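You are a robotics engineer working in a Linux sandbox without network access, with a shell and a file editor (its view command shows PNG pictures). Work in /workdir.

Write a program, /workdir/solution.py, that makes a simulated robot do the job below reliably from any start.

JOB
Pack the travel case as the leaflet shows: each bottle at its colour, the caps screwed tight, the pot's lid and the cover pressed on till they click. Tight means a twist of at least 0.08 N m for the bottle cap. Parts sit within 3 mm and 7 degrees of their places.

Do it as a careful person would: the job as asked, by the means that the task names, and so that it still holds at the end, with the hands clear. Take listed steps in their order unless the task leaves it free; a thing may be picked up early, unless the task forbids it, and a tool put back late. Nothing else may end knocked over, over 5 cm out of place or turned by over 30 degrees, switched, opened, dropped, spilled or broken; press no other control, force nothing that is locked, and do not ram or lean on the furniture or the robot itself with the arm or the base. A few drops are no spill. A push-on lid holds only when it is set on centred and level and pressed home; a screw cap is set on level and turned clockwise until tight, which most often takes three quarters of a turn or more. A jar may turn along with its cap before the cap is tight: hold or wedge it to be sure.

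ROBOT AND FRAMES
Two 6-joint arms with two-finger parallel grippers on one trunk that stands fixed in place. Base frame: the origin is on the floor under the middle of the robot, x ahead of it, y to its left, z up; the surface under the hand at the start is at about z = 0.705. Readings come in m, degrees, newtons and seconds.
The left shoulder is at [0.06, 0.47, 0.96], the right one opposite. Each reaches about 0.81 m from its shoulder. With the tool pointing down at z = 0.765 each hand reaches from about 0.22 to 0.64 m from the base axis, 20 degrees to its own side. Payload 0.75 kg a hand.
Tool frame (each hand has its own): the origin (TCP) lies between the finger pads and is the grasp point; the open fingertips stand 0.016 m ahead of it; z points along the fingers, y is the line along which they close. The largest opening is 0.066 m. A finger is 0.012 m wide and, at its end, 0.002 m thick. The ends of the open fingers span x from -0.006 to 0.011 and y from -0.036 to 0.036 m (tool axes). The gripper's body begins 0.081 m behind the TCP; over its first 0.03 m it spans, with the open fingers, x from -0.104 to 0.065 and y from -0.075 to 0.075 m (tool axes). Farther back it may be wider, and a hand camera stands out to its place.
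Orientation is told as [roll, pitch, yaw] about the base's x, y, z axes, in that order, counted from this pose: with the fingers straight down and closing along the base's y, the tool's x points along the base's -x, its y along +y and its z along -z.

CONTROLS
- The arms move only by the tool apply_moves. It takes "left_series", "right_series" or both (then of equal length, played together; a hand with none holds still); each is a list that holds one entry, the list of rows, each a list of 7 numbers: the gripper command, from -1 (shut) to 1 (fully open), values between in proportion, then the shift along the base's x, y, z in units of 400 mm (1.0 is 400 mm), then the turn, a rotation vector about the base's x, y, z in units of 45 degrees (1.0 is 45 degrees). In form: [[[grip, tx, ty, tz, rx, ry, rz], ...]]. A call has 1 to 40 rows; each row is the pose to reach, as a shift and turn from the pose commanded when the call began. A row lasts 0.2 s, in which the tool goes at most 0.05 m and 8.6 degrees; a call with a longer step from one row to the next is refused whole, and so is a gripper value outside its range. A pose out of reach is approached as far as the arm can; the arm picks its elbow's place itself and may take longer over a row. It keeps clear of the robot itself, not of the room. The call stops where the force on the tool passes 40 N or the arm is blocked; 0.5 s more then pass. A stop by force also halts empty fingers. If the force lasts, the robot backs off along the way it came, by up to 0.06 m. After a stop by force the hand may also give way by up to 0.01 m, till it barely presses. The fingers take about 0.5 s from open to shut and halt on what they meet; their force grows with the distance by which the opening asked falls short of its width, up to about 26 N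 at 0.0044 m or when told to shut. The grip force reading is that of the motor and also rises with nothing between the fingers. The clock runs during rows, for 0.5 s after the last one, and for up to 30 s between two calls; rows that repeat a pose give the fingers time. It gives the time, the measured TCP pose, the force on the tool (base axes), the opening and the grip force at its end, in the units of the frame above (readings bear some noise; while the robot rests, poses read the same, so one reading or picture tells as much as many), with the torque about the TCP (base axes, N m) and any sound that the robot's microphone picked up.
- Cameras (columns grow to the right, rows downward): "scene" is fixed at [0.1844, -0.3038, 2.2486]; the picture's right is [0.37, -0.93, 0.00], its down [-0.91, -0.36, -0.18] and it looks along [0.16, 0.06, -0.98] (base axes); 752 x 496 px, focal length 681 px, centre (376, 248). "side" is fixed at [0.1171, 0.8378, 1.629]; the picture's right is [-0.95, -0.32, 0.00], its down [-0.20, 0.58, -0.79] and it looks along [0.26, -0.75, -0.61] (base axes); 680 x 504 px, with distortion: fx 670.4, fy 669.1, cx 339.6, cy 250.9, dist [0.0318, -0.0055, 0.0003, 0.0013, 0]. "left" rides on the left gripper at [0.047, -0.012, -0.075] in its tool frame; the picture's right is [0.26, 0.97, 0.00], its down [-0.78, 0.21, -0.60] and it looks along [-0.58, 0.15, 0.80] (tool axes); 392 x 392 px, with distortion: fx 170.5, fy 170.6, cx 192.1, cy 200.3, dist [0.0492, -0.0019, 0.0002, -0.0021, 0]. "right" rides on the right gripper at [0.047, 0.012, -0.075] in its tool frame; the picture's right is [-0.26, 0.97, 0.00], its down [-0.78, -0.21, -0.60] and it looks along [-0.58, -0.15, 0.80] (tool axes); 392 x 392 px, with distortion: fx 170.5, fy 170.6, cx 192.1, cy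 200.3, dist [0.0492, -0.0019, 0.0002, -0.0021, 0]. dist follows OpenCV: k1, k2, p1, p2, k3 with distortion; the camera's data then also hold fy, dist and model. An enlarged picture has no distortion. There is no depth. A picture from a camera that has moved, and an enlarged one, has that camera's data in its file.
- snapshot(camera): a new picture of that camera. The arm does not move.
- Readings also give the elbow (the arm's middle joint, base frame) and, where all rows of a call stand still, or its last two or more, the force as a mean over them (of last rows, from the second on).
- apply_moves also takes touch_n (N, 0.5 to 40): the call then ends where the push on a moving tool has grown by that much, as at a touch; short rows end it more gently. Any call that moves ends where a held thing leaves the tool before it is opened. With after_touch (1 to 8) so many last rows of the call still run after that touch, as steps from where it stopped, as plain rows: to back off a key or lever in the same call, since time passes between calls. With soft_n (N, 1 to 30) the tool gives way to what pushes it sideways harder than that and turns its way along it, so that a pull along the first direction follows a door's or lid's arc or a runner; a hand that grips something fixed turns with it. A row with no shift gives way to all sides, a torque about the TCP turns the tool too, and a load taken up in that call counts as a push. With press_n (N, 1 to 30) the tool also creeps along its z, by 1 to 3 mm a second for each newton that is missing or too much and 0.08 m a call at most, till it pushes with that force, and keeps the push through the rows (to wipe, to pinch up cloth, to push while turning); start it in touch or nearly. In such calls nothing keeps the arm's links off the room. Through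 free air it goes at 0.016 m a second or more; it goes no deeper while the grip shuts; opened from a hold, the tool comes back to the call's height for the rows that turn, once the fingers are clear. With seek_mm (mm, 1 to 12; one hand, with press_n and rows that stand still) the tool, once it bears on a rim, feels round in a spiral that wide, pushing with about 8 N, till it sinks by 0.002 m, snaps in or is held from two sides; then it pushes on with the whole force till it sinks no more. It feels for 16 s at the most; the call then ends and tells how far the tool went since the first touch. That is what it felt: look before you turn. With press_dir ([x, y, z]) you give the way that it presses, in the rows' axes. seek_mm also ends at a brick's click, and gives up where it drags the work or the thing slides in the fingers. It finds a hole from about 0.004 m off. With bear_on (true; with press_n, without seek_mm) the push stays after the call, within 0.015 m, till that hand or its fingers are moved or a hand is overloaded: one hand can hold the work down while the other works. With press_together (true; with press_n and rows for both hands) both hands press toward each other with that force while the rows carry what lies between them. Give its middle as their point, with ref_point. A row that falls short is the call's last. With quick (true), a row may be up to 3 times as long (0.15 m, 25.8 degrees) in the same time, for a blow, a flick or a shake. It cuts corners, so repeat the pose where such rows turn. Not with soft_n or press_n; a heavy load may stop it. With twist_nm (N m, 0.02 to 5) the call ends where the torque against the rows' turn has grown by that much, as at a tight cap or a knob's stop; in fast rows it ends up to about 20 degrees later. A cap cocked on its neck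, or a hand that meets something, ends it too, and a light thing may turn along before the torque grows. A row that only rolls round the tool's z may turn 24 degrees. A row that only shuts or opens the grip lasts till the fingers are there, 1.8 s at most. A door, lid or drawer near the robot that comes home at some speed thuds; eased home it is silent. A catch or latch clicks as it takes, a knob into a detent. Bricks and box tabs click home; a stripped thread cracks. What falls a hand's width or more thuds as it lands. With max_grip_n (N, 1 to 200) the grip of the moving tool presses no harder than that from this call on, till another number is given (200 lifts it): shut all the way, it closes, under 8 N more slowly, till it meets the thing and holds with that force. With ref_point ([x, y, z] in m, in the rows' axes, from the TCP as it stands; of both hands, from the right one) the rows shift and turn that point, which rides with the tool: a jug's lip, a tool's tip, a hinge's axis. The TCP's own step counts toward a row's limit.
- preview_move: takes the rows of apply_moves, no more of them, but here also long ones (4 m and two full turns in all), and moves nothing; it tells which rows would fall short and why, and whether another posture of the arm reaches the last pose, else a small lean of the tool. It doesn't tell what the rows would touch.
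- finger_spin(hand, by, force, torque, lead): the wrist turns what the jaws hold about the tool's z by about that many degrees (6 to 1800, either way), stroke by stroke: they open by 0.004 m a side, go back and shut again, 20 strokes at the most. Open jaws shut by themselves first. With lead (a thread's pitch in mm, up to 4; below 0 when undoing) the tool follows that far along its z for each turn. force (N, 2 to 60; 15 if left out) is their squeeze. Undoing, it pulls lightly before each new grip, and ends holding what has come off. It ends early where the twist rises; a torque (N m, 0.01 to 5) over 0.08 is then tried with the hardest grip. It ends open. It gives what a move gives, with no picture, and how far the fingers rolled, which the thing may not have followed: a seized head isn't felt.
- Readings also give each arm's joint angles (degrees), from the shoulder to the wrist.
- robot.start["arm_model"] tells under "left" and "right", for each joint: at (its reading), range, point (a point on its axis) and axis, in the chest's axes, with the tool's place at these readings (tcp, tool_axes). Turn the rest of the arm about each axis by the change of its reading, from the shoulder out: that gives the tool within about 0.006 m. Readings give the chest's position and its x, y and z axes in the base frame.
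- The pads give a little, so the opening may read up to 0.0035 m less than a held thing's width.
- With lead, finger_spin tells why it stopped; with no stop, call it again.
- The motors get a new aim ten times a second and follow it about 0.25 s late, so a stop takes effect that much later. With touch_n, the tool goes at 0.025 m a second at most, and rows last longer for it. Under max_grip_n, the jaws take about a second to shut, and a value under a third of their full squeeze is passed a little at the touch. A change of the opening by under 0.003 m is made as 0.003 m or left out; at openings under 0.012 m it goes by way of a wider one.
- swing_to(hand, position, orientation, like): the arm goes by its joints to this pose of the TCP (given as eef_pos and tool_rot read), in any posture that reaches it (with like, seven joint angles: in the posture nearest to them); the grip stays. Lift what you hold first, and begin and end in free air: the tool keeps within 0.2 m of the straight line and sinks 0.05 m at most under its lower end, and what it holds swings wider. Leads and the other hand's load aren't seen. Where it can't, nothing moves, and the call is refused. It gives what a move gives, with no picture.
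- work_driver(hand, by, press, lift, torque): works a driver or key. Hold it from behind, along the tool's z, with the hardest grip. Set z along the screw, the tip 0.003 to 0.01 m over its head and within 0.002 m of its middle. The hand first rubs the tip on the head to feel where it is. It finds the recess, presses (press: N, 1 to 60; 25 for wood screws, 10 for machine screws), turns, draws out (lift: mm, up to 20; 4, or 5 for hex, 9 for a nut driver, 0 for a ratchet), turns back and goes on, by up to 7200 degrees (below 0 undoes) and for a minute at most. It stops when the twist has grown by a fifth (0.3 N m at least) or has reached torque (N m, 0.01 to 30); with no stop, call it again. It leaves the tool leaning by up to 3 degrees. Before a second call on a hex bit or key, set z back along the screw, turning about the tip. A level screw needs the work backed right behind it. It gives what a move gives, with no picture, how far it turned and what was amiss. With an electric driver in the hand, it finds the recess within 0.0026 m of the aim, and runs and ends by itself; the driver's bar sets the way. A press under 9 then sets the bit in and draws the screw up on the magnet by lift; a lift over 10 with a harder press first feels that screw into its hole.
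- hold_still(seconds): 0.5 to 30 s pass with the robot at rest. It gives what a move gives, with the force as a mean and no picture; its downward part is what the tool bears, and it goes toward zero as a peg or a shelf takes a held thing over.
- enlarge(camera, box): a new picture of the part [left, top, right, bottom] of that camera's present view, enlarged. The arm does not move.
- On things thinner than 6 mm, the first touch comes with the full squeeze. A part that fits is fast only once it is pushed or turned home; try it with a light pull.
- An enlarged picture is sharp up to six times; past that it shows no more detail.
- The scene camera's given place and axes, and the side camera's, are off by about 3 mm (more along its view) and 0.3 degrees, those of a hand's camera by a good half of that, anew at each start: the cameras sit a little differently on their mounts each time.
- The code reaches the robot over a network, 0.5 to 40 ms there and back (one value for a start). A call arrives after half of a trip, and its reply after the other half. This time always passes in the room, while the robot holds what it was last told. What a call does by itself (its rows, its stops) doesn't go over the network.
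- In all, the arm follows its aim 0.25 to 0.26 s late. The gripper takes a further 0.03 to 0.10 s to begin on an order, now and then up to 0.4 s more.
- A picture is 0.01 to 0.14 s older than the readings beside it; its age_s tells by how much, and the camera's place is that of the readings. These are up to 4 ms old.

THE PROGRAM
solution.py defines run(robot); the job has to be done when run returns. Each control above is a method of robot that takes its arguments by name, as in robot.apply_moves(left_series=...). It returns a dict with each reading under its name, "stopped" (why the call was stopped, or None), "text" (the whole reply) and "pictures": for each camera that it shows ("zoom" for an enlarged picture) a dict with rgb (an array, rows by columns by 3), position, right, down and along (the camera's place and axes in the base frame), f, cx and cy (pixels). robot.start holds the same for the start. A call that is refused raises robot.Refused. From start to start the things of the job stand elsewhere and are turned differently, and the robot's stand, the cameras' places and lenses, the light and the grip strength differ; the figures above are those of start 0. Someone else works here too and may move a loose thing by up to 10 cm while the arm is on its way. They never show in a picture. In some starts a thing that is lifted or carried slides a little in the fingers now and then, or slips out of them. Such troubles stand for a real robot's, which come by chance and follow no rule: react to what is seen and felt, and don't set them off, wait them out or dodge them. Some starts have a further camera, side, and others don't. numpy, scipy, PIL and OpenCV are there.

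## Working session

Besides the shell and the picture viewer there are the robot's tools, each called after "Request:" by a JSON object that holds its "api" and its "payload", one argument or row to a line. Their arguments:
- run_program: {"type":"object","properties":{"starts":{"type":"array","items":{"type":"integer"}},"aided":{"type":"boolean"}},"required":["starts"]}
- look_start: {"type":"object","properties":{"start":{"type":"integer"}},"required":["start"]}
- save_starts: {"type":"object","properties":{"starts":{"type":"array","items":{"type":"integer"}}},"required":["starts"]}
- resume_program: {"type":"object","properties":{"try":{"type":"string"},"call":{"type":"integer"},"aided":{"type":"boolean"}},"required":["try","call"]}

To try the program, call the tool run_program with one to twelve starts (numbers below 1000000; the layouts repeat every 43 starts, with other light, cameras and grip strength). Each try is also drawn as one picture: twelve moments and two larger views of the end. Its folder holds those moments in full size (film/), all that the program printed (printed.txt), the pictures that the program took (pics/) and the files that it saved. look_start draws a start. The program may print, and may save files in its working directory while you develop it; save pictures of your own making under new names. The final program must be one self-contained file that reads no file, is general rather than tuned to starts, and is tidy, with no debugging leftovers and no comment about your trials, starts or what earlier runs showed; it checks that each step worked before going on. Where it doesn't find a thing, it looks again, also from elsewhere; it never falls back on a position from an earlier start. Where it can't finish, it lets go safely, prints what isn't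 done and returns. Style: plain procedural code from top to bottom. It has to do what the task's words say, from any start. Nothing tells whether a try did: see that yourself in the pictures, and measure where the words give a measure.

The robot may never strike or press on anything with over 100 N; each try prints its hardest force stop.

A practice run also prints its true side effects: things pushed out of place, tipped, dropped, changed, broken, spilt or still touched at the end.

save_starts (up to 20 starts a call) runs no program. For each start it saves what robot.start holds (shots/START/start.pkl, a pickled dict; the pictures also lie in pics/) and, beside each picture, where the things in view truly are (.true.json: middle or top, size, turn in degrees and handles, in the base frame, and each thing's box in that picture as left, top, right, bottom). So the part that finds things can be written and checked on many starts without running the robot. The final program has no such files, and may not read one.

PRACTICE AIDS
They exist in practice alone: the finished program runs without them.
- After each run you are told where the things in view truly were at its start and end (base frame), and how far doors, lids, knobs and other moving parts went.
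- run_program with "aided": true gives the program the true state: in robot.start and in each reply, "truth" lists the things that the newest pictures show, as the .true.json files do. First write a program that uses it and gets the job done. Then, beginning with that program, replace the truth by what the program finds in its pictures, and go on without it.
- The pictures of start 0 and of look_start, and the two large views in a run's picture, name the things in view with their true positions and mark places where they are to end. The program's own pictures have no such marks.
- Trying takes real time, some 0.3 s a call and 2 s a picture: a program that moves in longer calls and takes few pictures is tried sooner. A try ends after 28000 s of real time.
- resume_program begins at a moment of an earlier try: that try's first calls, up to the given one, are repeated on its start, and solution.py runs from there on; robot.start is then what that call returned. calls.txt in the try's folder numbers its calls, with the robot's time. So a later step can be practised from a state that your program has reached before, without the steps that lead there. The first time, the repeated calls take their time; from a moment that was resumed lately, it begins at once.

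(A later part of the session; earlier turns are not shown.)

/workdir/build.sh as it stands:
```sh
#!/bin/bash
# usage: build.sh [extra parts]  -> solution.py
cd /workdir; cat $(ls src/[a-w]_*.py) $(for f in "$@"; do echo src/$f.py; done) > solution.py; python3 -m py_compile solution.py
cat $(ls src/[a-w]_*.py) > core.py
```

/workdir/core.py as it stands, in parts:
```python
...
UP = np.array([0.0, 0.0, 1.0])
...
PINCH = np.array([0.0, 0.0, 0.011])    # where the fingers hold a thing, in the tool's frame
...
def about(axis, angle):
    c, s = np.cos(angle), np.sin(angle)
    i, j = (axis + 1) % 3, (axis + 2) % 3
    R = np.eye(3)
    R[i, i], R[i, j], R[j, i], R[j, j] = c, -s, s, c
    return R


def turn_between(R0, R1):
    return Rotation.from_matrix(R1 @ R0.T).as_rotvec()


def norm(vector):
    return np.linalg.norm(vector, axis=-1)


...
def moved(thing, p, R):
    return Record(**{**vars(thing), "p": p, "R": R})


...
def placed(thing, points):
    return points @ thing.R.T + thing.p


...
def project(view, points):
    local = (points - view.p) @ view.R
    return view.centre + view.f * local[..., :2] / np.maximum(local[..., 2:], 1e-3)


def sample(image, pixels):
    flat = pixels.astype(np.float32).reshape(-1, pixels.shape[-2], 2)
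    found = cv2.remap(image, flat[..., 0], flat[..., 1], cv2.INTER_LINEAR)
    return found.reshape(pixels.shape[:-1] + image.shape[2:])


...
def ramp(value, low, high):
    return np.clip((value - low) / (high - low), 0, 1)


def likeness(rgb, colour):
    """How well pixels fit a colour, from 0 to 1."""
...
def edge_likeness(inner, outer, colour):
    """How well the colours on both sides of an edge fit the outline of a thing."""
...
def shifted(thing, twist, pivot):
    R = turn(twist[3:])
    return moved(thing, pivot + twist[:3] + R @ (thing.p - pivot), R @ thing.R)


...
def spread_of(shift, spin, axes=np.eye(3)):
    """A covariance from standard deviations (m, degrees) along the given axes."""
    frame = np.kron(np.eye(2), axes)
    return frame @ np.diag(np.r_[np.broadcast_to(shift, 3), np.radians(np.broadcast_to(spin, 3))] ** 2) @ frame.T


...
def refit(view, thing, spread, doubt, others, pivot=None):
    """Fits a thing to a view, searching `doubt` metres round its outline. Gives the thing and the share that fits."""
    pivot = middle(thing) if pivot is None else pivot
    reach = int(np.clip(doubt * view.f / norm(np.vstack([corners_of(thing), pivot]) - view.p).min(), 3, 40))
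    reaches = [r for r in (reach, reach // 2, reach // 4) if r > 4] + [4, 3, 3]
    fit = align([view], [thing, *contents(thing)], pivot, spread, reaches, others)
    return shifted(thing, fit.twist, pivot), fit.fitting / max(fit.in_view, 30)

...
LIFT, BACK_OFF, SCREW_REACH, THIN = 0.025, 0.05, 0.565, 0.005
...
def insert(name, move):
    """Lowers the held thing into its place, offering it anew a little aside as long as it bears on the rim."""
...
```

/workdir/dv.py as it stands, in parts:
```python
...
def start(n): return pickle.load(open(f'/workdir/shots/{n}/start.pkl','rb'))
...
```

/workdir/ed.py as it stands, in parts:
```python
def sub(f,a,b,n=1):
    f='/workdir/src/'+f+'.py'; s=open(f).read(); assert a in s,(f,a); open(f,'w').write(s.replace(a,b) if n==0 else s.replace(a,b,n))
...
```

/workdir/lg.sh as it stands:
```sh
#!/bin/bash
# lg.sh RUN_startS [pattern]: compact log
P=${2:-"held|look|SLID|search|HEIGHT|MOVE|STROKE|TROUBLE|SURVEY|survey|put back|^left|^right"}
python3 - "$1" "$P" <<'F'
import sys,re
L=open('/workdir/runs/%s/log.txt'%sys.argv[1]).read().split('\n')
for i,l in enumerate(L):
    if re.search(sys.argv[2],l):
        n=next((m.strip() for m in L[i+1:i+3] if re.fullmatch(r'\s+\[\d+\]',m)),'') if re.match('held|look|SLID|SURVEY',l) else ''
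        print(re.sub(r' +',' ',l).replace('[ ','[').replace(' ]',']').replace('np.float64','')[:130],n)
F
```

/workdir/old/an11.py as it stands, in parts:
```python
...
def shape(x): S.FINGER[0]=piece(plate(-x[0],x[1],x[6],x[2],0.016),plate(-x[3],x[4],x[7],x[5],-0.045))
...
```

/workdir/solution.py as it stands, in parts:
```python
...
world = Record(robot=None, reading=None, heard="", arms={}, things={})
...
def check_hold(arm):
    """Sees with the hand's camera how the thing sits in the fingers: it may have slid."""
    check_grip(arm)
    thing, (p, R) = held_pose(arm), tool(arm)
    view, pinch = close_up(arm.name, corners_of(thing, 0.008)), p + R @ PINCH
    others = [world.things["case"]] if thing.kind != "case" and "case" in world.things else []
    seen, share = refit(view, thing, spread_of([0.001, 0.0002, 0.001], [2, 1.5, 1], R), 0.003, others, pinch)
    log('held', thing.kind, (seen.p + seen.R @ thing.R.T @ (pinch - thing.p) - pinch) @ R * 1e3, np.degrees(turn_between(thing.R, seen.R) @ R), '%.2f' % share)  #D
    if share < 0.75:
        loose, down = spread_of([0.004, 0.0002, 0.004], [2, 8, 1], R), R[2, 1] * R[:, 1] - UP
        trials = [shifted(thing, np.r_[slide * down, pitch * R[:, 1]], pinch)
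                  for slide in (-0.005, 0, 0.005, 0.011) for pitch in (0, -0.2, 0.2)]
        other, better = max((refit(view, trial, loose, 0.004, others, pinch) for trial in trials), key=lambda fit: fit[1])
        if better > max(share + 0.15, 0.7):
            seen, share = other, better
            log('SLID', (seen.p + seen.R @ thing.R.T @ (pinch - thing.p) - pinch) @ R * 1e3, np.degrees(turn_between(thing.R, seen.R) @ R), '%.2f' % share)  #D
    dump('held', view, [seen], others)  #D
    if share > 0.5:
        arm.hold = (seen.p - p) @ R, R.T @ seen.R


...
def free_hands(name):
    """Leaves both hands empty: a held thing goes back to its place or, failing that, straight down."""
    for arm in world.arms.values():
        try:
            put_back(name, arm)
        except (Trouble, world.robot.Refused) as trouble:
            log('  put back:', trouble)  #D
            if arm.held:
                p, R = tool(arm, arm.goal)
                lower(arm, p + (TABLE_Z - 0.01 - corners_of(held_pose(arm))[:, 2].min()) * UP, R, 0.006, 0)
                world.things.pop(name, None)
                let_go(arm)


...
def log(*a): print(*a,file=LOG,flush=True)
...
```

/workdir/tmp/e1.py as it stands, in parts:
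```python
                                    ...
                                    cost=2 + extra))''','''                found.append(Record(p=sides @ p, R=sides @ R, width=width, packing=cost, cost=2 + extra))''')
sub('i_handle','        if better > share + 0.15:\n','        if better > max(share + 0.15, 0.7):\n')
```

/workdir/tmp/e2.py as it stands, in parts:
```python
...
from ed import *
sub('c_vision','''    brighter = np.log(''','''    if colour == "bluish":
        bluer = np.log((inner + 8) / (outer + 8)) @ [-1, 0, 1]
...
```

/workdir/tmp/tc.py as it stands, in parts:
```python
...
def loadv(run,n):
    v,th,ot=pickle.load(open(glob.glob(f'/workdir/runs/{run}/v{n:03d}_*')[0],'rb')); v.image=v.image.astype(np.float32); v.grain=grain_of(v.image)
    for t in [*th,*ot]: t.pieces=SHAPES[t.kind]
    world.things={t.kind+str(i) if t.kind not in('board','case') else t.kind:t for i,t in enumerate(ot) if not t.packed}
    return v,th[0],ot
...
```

```bash
cd /workdir && ./lg.sh 035_start38 '.' | sed -n '/MOVE soap right/,/MOVE soap left/p' | grep -v '^ *\[[0-9]*\] *$' | cut -c1-150 | head -60; cat ov.py
```

```text
MOVE soap right True 0.036 t1222 
look soap [-0.2 1.2 0.] [-0. -0. 0.4] 1.00 [109]
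 at t1237 z52.6 [0.5 -0.2 1.4] [-0.4 0.3 -0.1] Fz2 Mz0.06 w53.9  
 shut t1238 z53.7 [-0.4 -0.8 0.3] [-0.4 0.3 -0.1] Fz1 Mz-0.01 w35.0  
 lifted t1240 z78.5 [-0.1 -1. 0.5] [-0.5 0.5 -0.2] Fz-5 Mz-0.03 w35.0  
held soap [1.3 -0.1 0.5] [0.6 -0.3 0.3] 1.00 [110]
held soap [0. -0. -0.] [-0.1 0. 0.] 1.00 [111]
look case [0.9 0.1 0.7] [0. 0. -0.3] 0.80 [112]
 offer t1256 z87.4 [0.6 1.4 2.] [0.1 -0.1 0.1] Fz2 Mz-0.04 w35.0  
 low10 t1257 z87.4 [0.5 1.4 -0.6] [0.1 -0.1 0.1] Fz2 Mz0.00 w35.0  
 low8 t1259 z87.3 [-1.3 -1.9 -3.1] [-0.7 0.5 0.1] Fz2 Mz-0.02 w35.0  
 low5 t1260 z84.2 [0.5 -0.1 -2.6] [-0.1 0.1 -0.1] Fz2 Mz-0.02 w35.0  
 low3 t1261 z82.0 [0.6 0.1 -3.] [-0. 0.1 -0.1] Fz2 Mz-0.01 w35.0  
 low0 t1262 z78.5 [0.5 -0.2 -2.] [-0.1 0. -0.2] Fz2 Mz0.01 w35.0  
 low12 t1263 z71.9 [0.8 0.3 -1.4] [-0. -0. -0.2] Fz4 Mz0.02 w35.0  
 low6 t1264 z65.7 [0.7 0.1 -1.2] [0. -0. -0.2] Fz2 Mz0.00 w35.0  
 low0 t1266 z63.6 [0.1 -0.6 -5.2] [-0.2 0.1 -0.1] Fz7 Mz-0.02 w35.0  
held soap [-0. -0. -0.1] [-0.1 0.2 -0.1] 1.00 [113]
HEIGHT soap [0. 0. 0.] 0.0 -0.7 [-0.5 -0.7] 
STATE inserted soap 1036 
 open t1269 z66.4 [-0.3 -1.6 -2.8] [-0.5 0.2 -0.1] Fz-5 Mz0.02 w43.7  
look case [-0.1 -0. -0.3] [0. 0. 0.] 0.78 [114]
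look soap [-2.2 -0.2 -0.2] [0. -0. 0.3] 0.67 [115]
look case [0.1 0.3 0.] [0. -0. -0.1] 0.79 [116]
look soap [-1.6 -0.4 -0.2] [0. -0. 0.1] 0.70 [117]
TROUBLE the soap has not stayed in its place 
SURVEY ['soap'] [118]
 guess soap 0.28 0.19 [329.7 25. 738.9] 1.0 
 guess soap 0.28 0.07 [321.2 32.6 729.] 0.0 
 guess soap 0.26 0.25 [333.8 19.9 738.9] 1.0 
 guess soap 0.21 0.10 [322.3 31.5 729.] -0.0 
 guess soap 0.17 -0.07 [314.7 23.1 722.] 0.0 
 guess soap 0.15 -0.07 [328.6 33.7 722.] -0.0 
 guess soap 1.00 0.87 [345.5 6.8 750.1] 1.0 
 guess soap 1.00 0.93 [342.7 8.7 739.] 1.0 
 guess soap 1.00 0.95 [342.6 8.6 739.] 1.0 
STATE round 1060 
PLAN soap 5.4 [('l', 12, 34, 1)] 22 0.0 
MOVE soap left True 0.036 t1288 
import sys,glob,cv2,numpy as np
# ov.py RUN:START cols size numbers-or-globs
r,s=sys.argv[1].split(':'); run=f'runs/{int(r):03d}_start{s}'
n=int(sys.argv[2]); size=int(sys.argv[3]); fs=[]
for pat in sys.argv[4:]:
    if ':' in pat: r,s=pat.split(':'); run=f'runs/{int(r):03d}_start{s}'; continue
    fs+=sorted(glob.glob(f'{run}/d{int(pat):03d}_*' if pat.isdigit() else f'{run}/{pat}'))
ims=[]
for f in fs:
    im=cv2.imread(f); k=size/max(im.shape[:2]); im=cv2.resize(im,None,fx=k,fy=k,interpolation=cv2.INTER_AREA); c=np.zeros((size,size,3),np.uint8); c[:im.shape[0],:im.shape[1]]=im; ims.append(c)
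ims+=[ims[0]*0]*(-len(ims)%n)
cv2.imwrite('tmp/a.png',np.vstack([np.hstack(ims[i:i+n]) for i in range(0,len(ims),n)])); print(len(fs))
```

```bash
cd /workdir && python3 ov.py 35:36 3 450 6 7 8 10 35:38 115 117
```

```text
6
```

View /workdir/tmp/a.png

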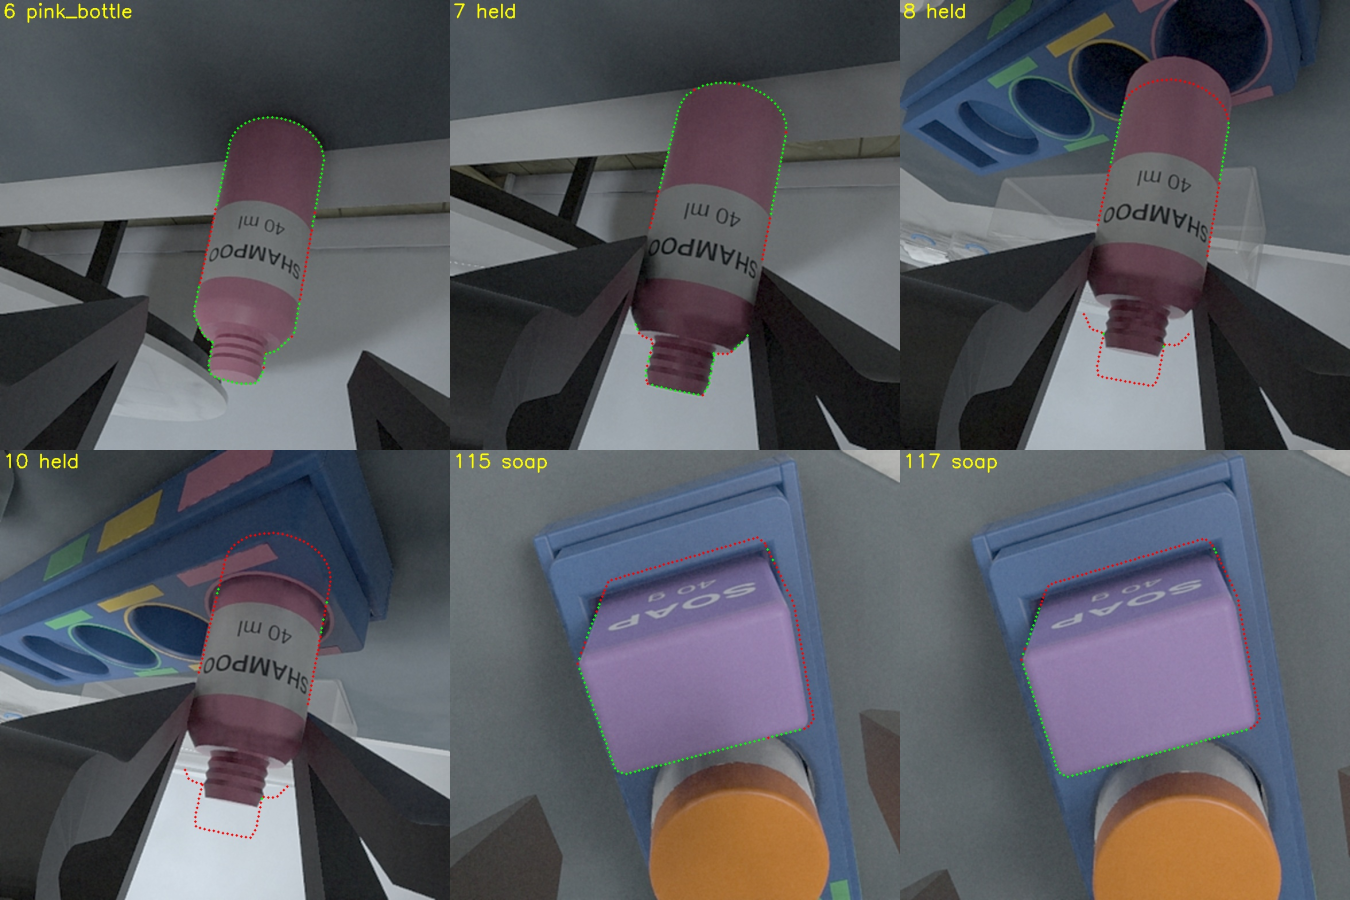

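```bash
cd /workdir && cat tmp/tc.py | head -30; ls runs/035_start36/v00[6-9]* runs/035_start36/v01[0-3]*; cat ed.py
```

```text
import sys; sys.path.insert(0,'/workdir')
from dv import *
def loadv(run,n):
    v,th,ot=pickle.load(open(glob.glob(f'/workdir/runs/{run}/v{n:03d}_*')[0],'rb')); v.image=v.image.astype(np.float32); v.grain=grain_of(v.image)
    for t in [*th,*ot]: t.pieces=SHAPES[t.kind]
    world.things={t.kind+str(i) if t.kind not in('board','case') else t.kind:t for i,t in enumerate(ot) if not t.packed}
    return v,th[0],ot
if __name__=='__main__':
  ims=[]
  for run,n in (('026_start53',140),('026_start71',107)):
    v,t,ot=loadv(run,n); print(v.f,norm(v.p-middle(t)),v.image.shape)
    for sp,d in ((spread_of([.005,.005,.0008],[.01,.01,2.7]),.005),(spread_of([.005,.005,.003],[1.5,1.5,2.7]),.005),(spread_of([.005,.005,.003],[1.5,1.5,2.7]),.01)):
        f,s=refit(v,t,sp,d,ot); print(round(s,2),(middle(f)-middle(t))*1e3,np.degrees(turn_between(t.R,f.R)))
        ims.append(cv2.resize(draw(v,[f],2,edges=3,others=ot),(520,520),interpolation=cv2.INTER_AREA))
  cv2.imwrite('/workdir/tmp/a.png',tile(ims,3)[...,::-1])
runs/035_start36/v006_pink_bottle.pkl
runs/035_start36/v007_held.pkl
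runs/035_start36/v008_held.pkl
runs/035_start36/v009_case.pkl
runs/035_start36/v010_held.pkl
runs/035_start36/v011_held.pkl
runs/035_start36/v012_case.pkl
runs/035_start36/v013_held.pkl
def sub(f,a,b,n=1):
    f='/workdir/src/'+f+'.py'; s=open(f).read(); assert a in s,(f,a); open(f,'w').write(s.replace(a,b) if n==0 else s.replace(a,b,n))
def swap(f,first,nxt,new):
    """replaces from `first` up to `nxt` (None: end of file)"""
    f='/workdir/src/'+f+'.py'; s=open(f).read(); a=s.index(first); b=len(s) if nxt is None else s.index(nxt,a+1); open(f,'w').write(s[:a]+new+s[b:])
```

```bash
cd /workdir && cp -r src bak/c12 && ./build.sh x_dev && cat > tmp/tsl.py <<'E'
import sys; sys.path.insert(0,'/workdir/tmp')
from tc import *
def tool_of(v):
    f=v.fingers; return (f[0].p+f[1].p)/2, f[0].R
for run,n in (('035_start36',8),('035_start36',10),('035_start36',11),('035_start36',14)):
    v,thing,others=loadv(run,n); p,R=tool_of(v); pinch=p+R@PINCH
    loose, down = spread_of([0.004, 0.0002, 0.004], [2, 8, 1], R), R[2, 1] * R[:, 1] - UP
    print(run,n)
    for slide in (-0.005, 0, 0.005, 0.011):
      for pitch in (0, -0.2, 0.2):
        o,s=refit(v,shifted(thing, np.r_[slide * down, pitch * R[:, 1]], pinch),loose,0.004,others,pinch)
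        if s>0.3: print('  ',slide,pitch,'%.2f'%s,((o.p + o.R @ thing.R.T @ (pinch - thing.p) - pinch) @ R * 1e3).round(1), np.degrees(turn_between(thing.R, o.R) @ R).round(1))
E
OMP_NUM_THREADS=1 python3 tmp/tsl.py; grep -h "held bottle" runs/03[45]*/log.txt | awk '{print $NF}' | sort -n | awk '{a[NR]=$1} END{for(i=0;i<=20;i++) printf "%s ", a[int(1+i*(NR-1)/20)]; print NR}'
```

```text
035_start36 8
   -0.005 0.2 0.31 [0.9 0.1 2.4] [0.4 1.8 0.1]
   0 0 0.69 [5.1 0.1 6.4] [ 0.1 -0.1  0. ]
   0 -0.2 0.30 [2.4 0.  2.2] [ 0.1 -0.3 -0. ]
   0 0.2 0.70 [4.8 0.1 6.7] [0.2 0.6 0. ]
   0.005 0 0.70 [5.2 0.1 6.5] [ 0.1 -0.2  0. ]
   0.005 -0.2 0.66 [5.5 0.  5.9] [-0. -1.  0.]
   0.005 0.2 0.69 [4.8 0.1 6.8] [ 0.1  0.6 -0. ]
   0.011 0 0.70 [5.2 0.1 6.5] [ 0.  -0.4  0. ]
   0.011 -0.2 0.67 [5.6 0.  5.9] [-0.  -1.2  0. ]
   0.011 0.2 0.69 [4.8 0.1 6.9] [-0.   0.6 -0.1]
035_start36 10
   0.005 0 0.47 [ 6.1 -0.1  6.1] [ 1.8  3.7 -0.5]
   0.005 -0.2 0.47 [ 5.7 -0.1  6.2] [ 1.7  2.  -0.6]
   0.005 0.2 0.40 [10.   0.1  2.9] [ 0.7 10.7 -0.2]
   0.011 0 0.45 [10.8 -0.   2.3] [ 0.8 11.9 -0.1]
   0.011 -0.2 0.37 [9.1 0.  3.3] [ 0.6  6.8 -0. ]
   0.011 0.2 0.45 [10.2  0.1  2.7] [ 0.5 11.4 -0.1]
035_start36 11
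   -0.005 0.2 0.33 [1.7 0.1 2.9] [0.6 1.8 0.1]
   0 0 0.68 [5.  0.1 6.1] [0.2 0.8 0.1]
   0 -0.2 0.55 [ 5.3 -0.   4.8] [-0.1 -0.3  0. ]
   0 0.2 0.67 [5.1 0.1 5.9] [0.1 0.5 0.1]
   0.005 0 0.68 [5.1 0.1 6.1] [0.1 0.6 0.1]
   0.005 -0.2 0.69 [5.4 0.  5.8] [-0.  -0.2  0.1]
   0.005 0.2 0.67 [5.  0.1 6. ] [0.1 0.7 0. ]
   0.011 0 0.68 [5.1 0.1 6.1] [0.  0.6 0.1]
   0.011 -0.2 0.69 [5.4 0.  5.8] [-0.  -0.3  0.1]
   0.011 0.2 0.68 [4.9 0.1 6.2] [-0.   0.9 -0. ]
035_start36 14
   -0.005 0.2 0.36 [-1.3  0.1  1.4] [0.6 3.  0.1]
   0 0 0.60 [5.3 0.1 6. ] [0.2 1.1 0.1]
   0 0.2 0.60 [5.2 0.1 6.3] [0.5 2.2 0.1]
   0.005 0 0.57 [5.3 0.1 6.1] [0.3 1.6 0.1]
   0.005 -0.2 0.57 [5.5 0.  5.7] [0.1 0.8 0.1]
   0.005 0.2 0.61 [5.2 0.1 6.3] [0.4 2.2 0.1]
   0.011 0 0.57 [5.3 0.1 6.1] [0.2 1.6 0.1]
   0.011 -0.2 0.55 [5.7 0.  5.5] [0.  0.3 0.1]
   0.011 0.2 0.58 [5.2 0.1 6.3] [ 0.2  2.2 -0. ]
0.01 0.26 0.54 0.67 0.73 0.76 0.78 0.80 0.84 0.85 0.88 0.89 0.90 0.91 0.94 0.96 0.97 0.98 0.99 1.00 1.00 322
```

```bash
cd /workdir && cat > tmp/tlb.py <<'E'
import sys; sys.path.insert(0,'/workdir/tmp')
from tc import *
import re
for run in ('035_start36','035_start38','035_start31','035_start33'):
  for f in sorted(glob.glob(f'/workdir/runs/{run}/v*_bottle.pkl'))[:6:2]:
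    n=int(f.split('/v')[-1][:3]); v,t,ot=loadv(run,n)
    d=(v.p-t.p)@t.R; d[2]=0; d/=norm(d)
    zs=np.arange(0.002,0.06,0.0005)
    rows=[]
    for a in (-0.5,0,0.5):
        pts=placed(t,(about(2,a)@d)*0.016+zs[:,None]*UP); rows.append(likeness(sample(v.image,project(v,pts)),t.colour))
    l=np.min(rows,0)<0.4
    print(run,n,t.colour,(zs[l].min(),zs[l].max()) if l.any() else None, t.R[2,2].round(1))
E
OMP_NUM_THREADS=1 python3 tmp/tlb.py
```

```text
035_start36 6 pink (np.float64(0.0295), np.float64(0.053000000000000005)) 1.0
035_start36 38 yellow (np.float64(0.002), np.float64(0.0215)) 1.0
035_start36 46 green (np.float64(0.002), np.float64(0.0215)) 1.0
035_start38 6 pink None 1.0
035_start38 14 yellow (np.float64(0.002), np.float64(0.004)) 1.0
035_start38 22 green None -0.0
035_start31 6 pink None 1.0
035_start31 14 yellow (np.float64(0.002), np.float64(0.022)) 1.0
035_start31 22 green None 1.0
035_start33 2 pink (np.float64(0.0295), np.float64(0.053000000000000005)) 1.0
035_start33 12 pink (np.float64(0.002), np.float64(0.0555)) 1.0
035_start33 20 yellow (np.float64(0.002), np.float64(0.054000000000000006)) 1.0
```

```bash
cd /workdir && python3 ov.py 35:36 4 330 38 46 35:38 6 14 35:31 14 22 35:33 12 20
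```

```text
8
```

View /workdir/tmp/a.png

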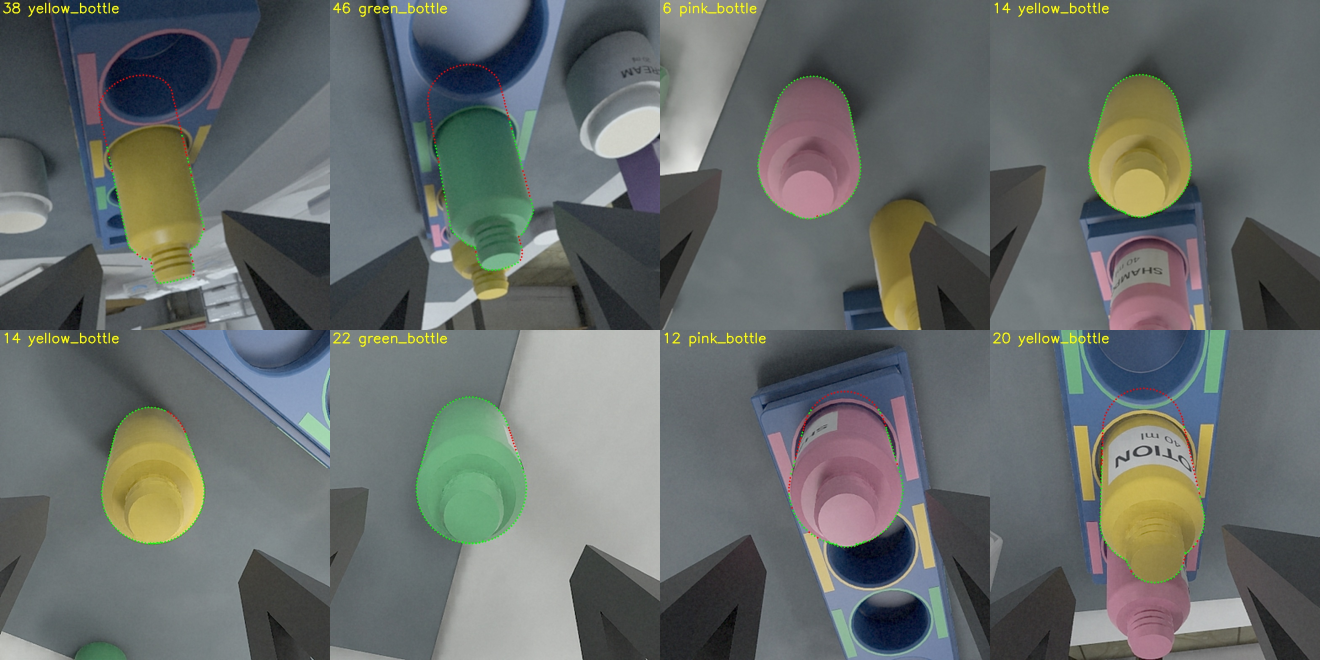

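```bash
cd /workdir && python3 - <<'E'
from ed import *
sub('i_handle','if better > max(share + 0.15, 0.7):','if better > share + (0.15 if better > 0.7 else 0.3):')
sub('w_main','''        except (Trouble, world.robot.Refused) as trouble:
            log('  put back:', trouble)  #D
''','''        except (Trouble, world.robot.Refused) as trouble:
            print("Setback:", trouble)
''')
E
cat > final.sh <<'E'
#!/bin/bash
# builds the stripped solution.py
cd /workdir; python3 - <<'F'
import glob,re
parts=[]
for f in sorted(glob.glob('src/[a-w]_*.py')):
    parts.append('\n'.join(l for l in open(f).read().split('\n') if not l.rstrip().endswith('#D')).strip('\n'))
s=re.sub(r'\n{4,}','\n\n\n','\n\n\n'.join(parts))+'\n'
open('solution.py','w').write(s)
F
python3 -m py_compile solution.py; grep -nE '\b(log|dump|state|save_state)\(' solution.py | grep -v 'np\.log'; awk 'length>120{print FILENAME": "FNR": "length}' solution.py; wc -l solution.py
E
chmod +x final.sh; ./final.sh; python3 -m pyflakes solution.py 2>&1 | head
```

```text
376:# Hue angle, its tolerance and the least saturation, in the plane of log(R/G) and log(B/G).
solution.py: 395: 122
solution.py: 470: 123
solution.py: 502: 121
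solution.py: 646: 121
solution.py: 697: 127
solution.py: 810: 123
solution.py: 1021: 145
solution.py: 1363: 130
solution.py: 1450: 122
1841 solution.py
python3.13: No module named pyflakes
```

```bash
cd /workdir && awk 'length>120{print FNR": "$0}' solution.py
```

```text
395:         maps = cv2.initUndistortRectifyMap(lens, np.array(picture["dist"]), None, plain, image.shape[1::-1], cv2.CV_32FC1)
470:     return corners[order[i]] * (1 - share) + corners[order[i + 1]] * share, steps[i, ::-1] * [1, -1] / norm(steps)[i, None]
502:     score = contrast / (contrast + 0.1) * edge_likeness(inner, outer, colour) * np.exp(-0.5 * (steps[6:-6] / reach) ** 2)
646:     """The room round the hand, as it is now, and round what it holds. Away from the board, flat things may lie about."""
697:             for stops in ([first, last], [first, np.r_[last[:3], first[3:]], last], [first, np.r_[first[:3], last[3:]], last]):
810:                 inner, outer = (sample(light, project(view, (thing.p + k * (points - thing.p) - pivot) @ matrices + pivot))
1021:             other, better = refit(view, moved(start, start.p + about(2, np.arctan2(*start.R[1::-1, 0])) @ shift, start.R), spread, reach, others)
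1363:         return 60 * norm(goal.p - case.p) + 1.5 * ramp(reach, SCREW_REACH - 0.025, SCREW_REACH) if reach < SCREW_REACH else np.inf
1450:         other, better = max((refit(view, trial, loose, 0.004, others, pinch) for trial in trials), key=lambda fit: fit[1])
```

```bash
cd /workdir && python3 - <<'E'
from ed import *
sub('c_vision','''        maps = cv2.initUndistortRectifyMap(lens, np.array(picture["dist"]), None, plain, image.shape[1::-1], cv2.CV_32FC1)
''','''        size = image.shape[1::-1]
        maps = cv2.initUndistortRectifyMap(lens, np.array(picture["dist"]), None, plain, size, cv2.CV_32FC1)
''')
sub('c_vision','''    return corners[order[i]] * (1 - share) + corners[order[i + 1]] * share, steps[i, ::-1] * [1, -1] / norm(steps)[i, None]
''','''    points = corners[order[i]] * (1 - share) + corners[order[i + 1]] * share
    return points, steps[i, ::-1] * [1, -1] / norm(steps)[i, None]
''')
sub('c_vision','''    score = contrast / (contrast + 0.1) * edge_likeness(inner, outer, colour) * np.exp(-0.5 * (steps[6:-6] / reach) ** 2)
''','''    nearness = np.exp(-0.5 * (steps[6:-6] / reach) ** 2)
    score = contrast / (contrast + 0.1) * edge_likeness(inner, outer, colour) * nearness
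''')
sub('e_route','"""The room round the hand, as it is now, and round what it holds. Away from the board, flat things may lie about."""','"""The room round the hand and round what it holds. Away from the board, flat things may lie about."""')
sub('e_route','''            for stops in ([first, last], [first, np.r_[last[:3], first[3:]], last], [first, np.r_[first[:3], last[3:]], last]):
''','''            for between in ([], [np.r_[last[:3], first[3:]]], [np.r_[first[:3], last[3:]]]):
                stops = [first, *between, last]
''')
sub('f_calib','''                inner, outer = (sample(light, project(view, (thing.p + k * (points - thing.p) - pivot) @ matrices + pivot))
                                for k in (0.96, 1.04))
''','''                rims = (thing.p + k * (points - thing.p) for k in (0.96, 1.04))
                inner, outer = (sample(light, project(view, (rim - pivot) @ matrices + pivot)) for rim in rims)
''')
sub('g_find','''            other, better = refit(view, moved(start, start.p + about(2, np.arctan2(*start.R[1::-1, 0])) @ shift, start.R), spread, reach, others)
''','''            nearby = moved(start, start.p + about(2, np.arctan2(*start.R[1::-1, 0])) @ shift, start.R)
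            other, better = refit(view, nearby, spread, reach, others)
''')
sub('h_plan','''        return 60 * norm(goal.p - case.p) + 1.5 * ramp(reach, SCREW_REACH - 0.025, SCREW_REACH) if reach < SCREW_REACH else np.inf
''','''        if reach >= SCREW_REACH:
            return np.inf
        return 60 * norm(goal.p - case.p) + 1.5 * ramp(reach, SCREW_REACH - 0.025, SCREW_REACH)
''')
sub('i_handle','''        other, better = max((refit(view, trial, loose, 0.004, others, pinch) for trial in trials), key=lambda fit: fit[1])
''','''        fits = [refit(view, trial, loose, 0.004, others, pinch) for trial in trials]
        other, better = max(fits, key=lambda fit: fit[1])
''')
E
./final.sh; ./build.sh x_dev; OMP_NUM_THREADS=1 timeout 500 python3 mock.py 3 2>&1 | tail -5
```

```text
376:# Hue angle, its tolerance and the least saturation, in the plane of log(R/G) and log(B/G).
1849 solution.py
3 15s ca:r pib:l yeb:l grb:l pic:r yec:l yec:r grc:l grc:r po:r li:r so:r co:r50 co:l14 [-3.6, inf]
```

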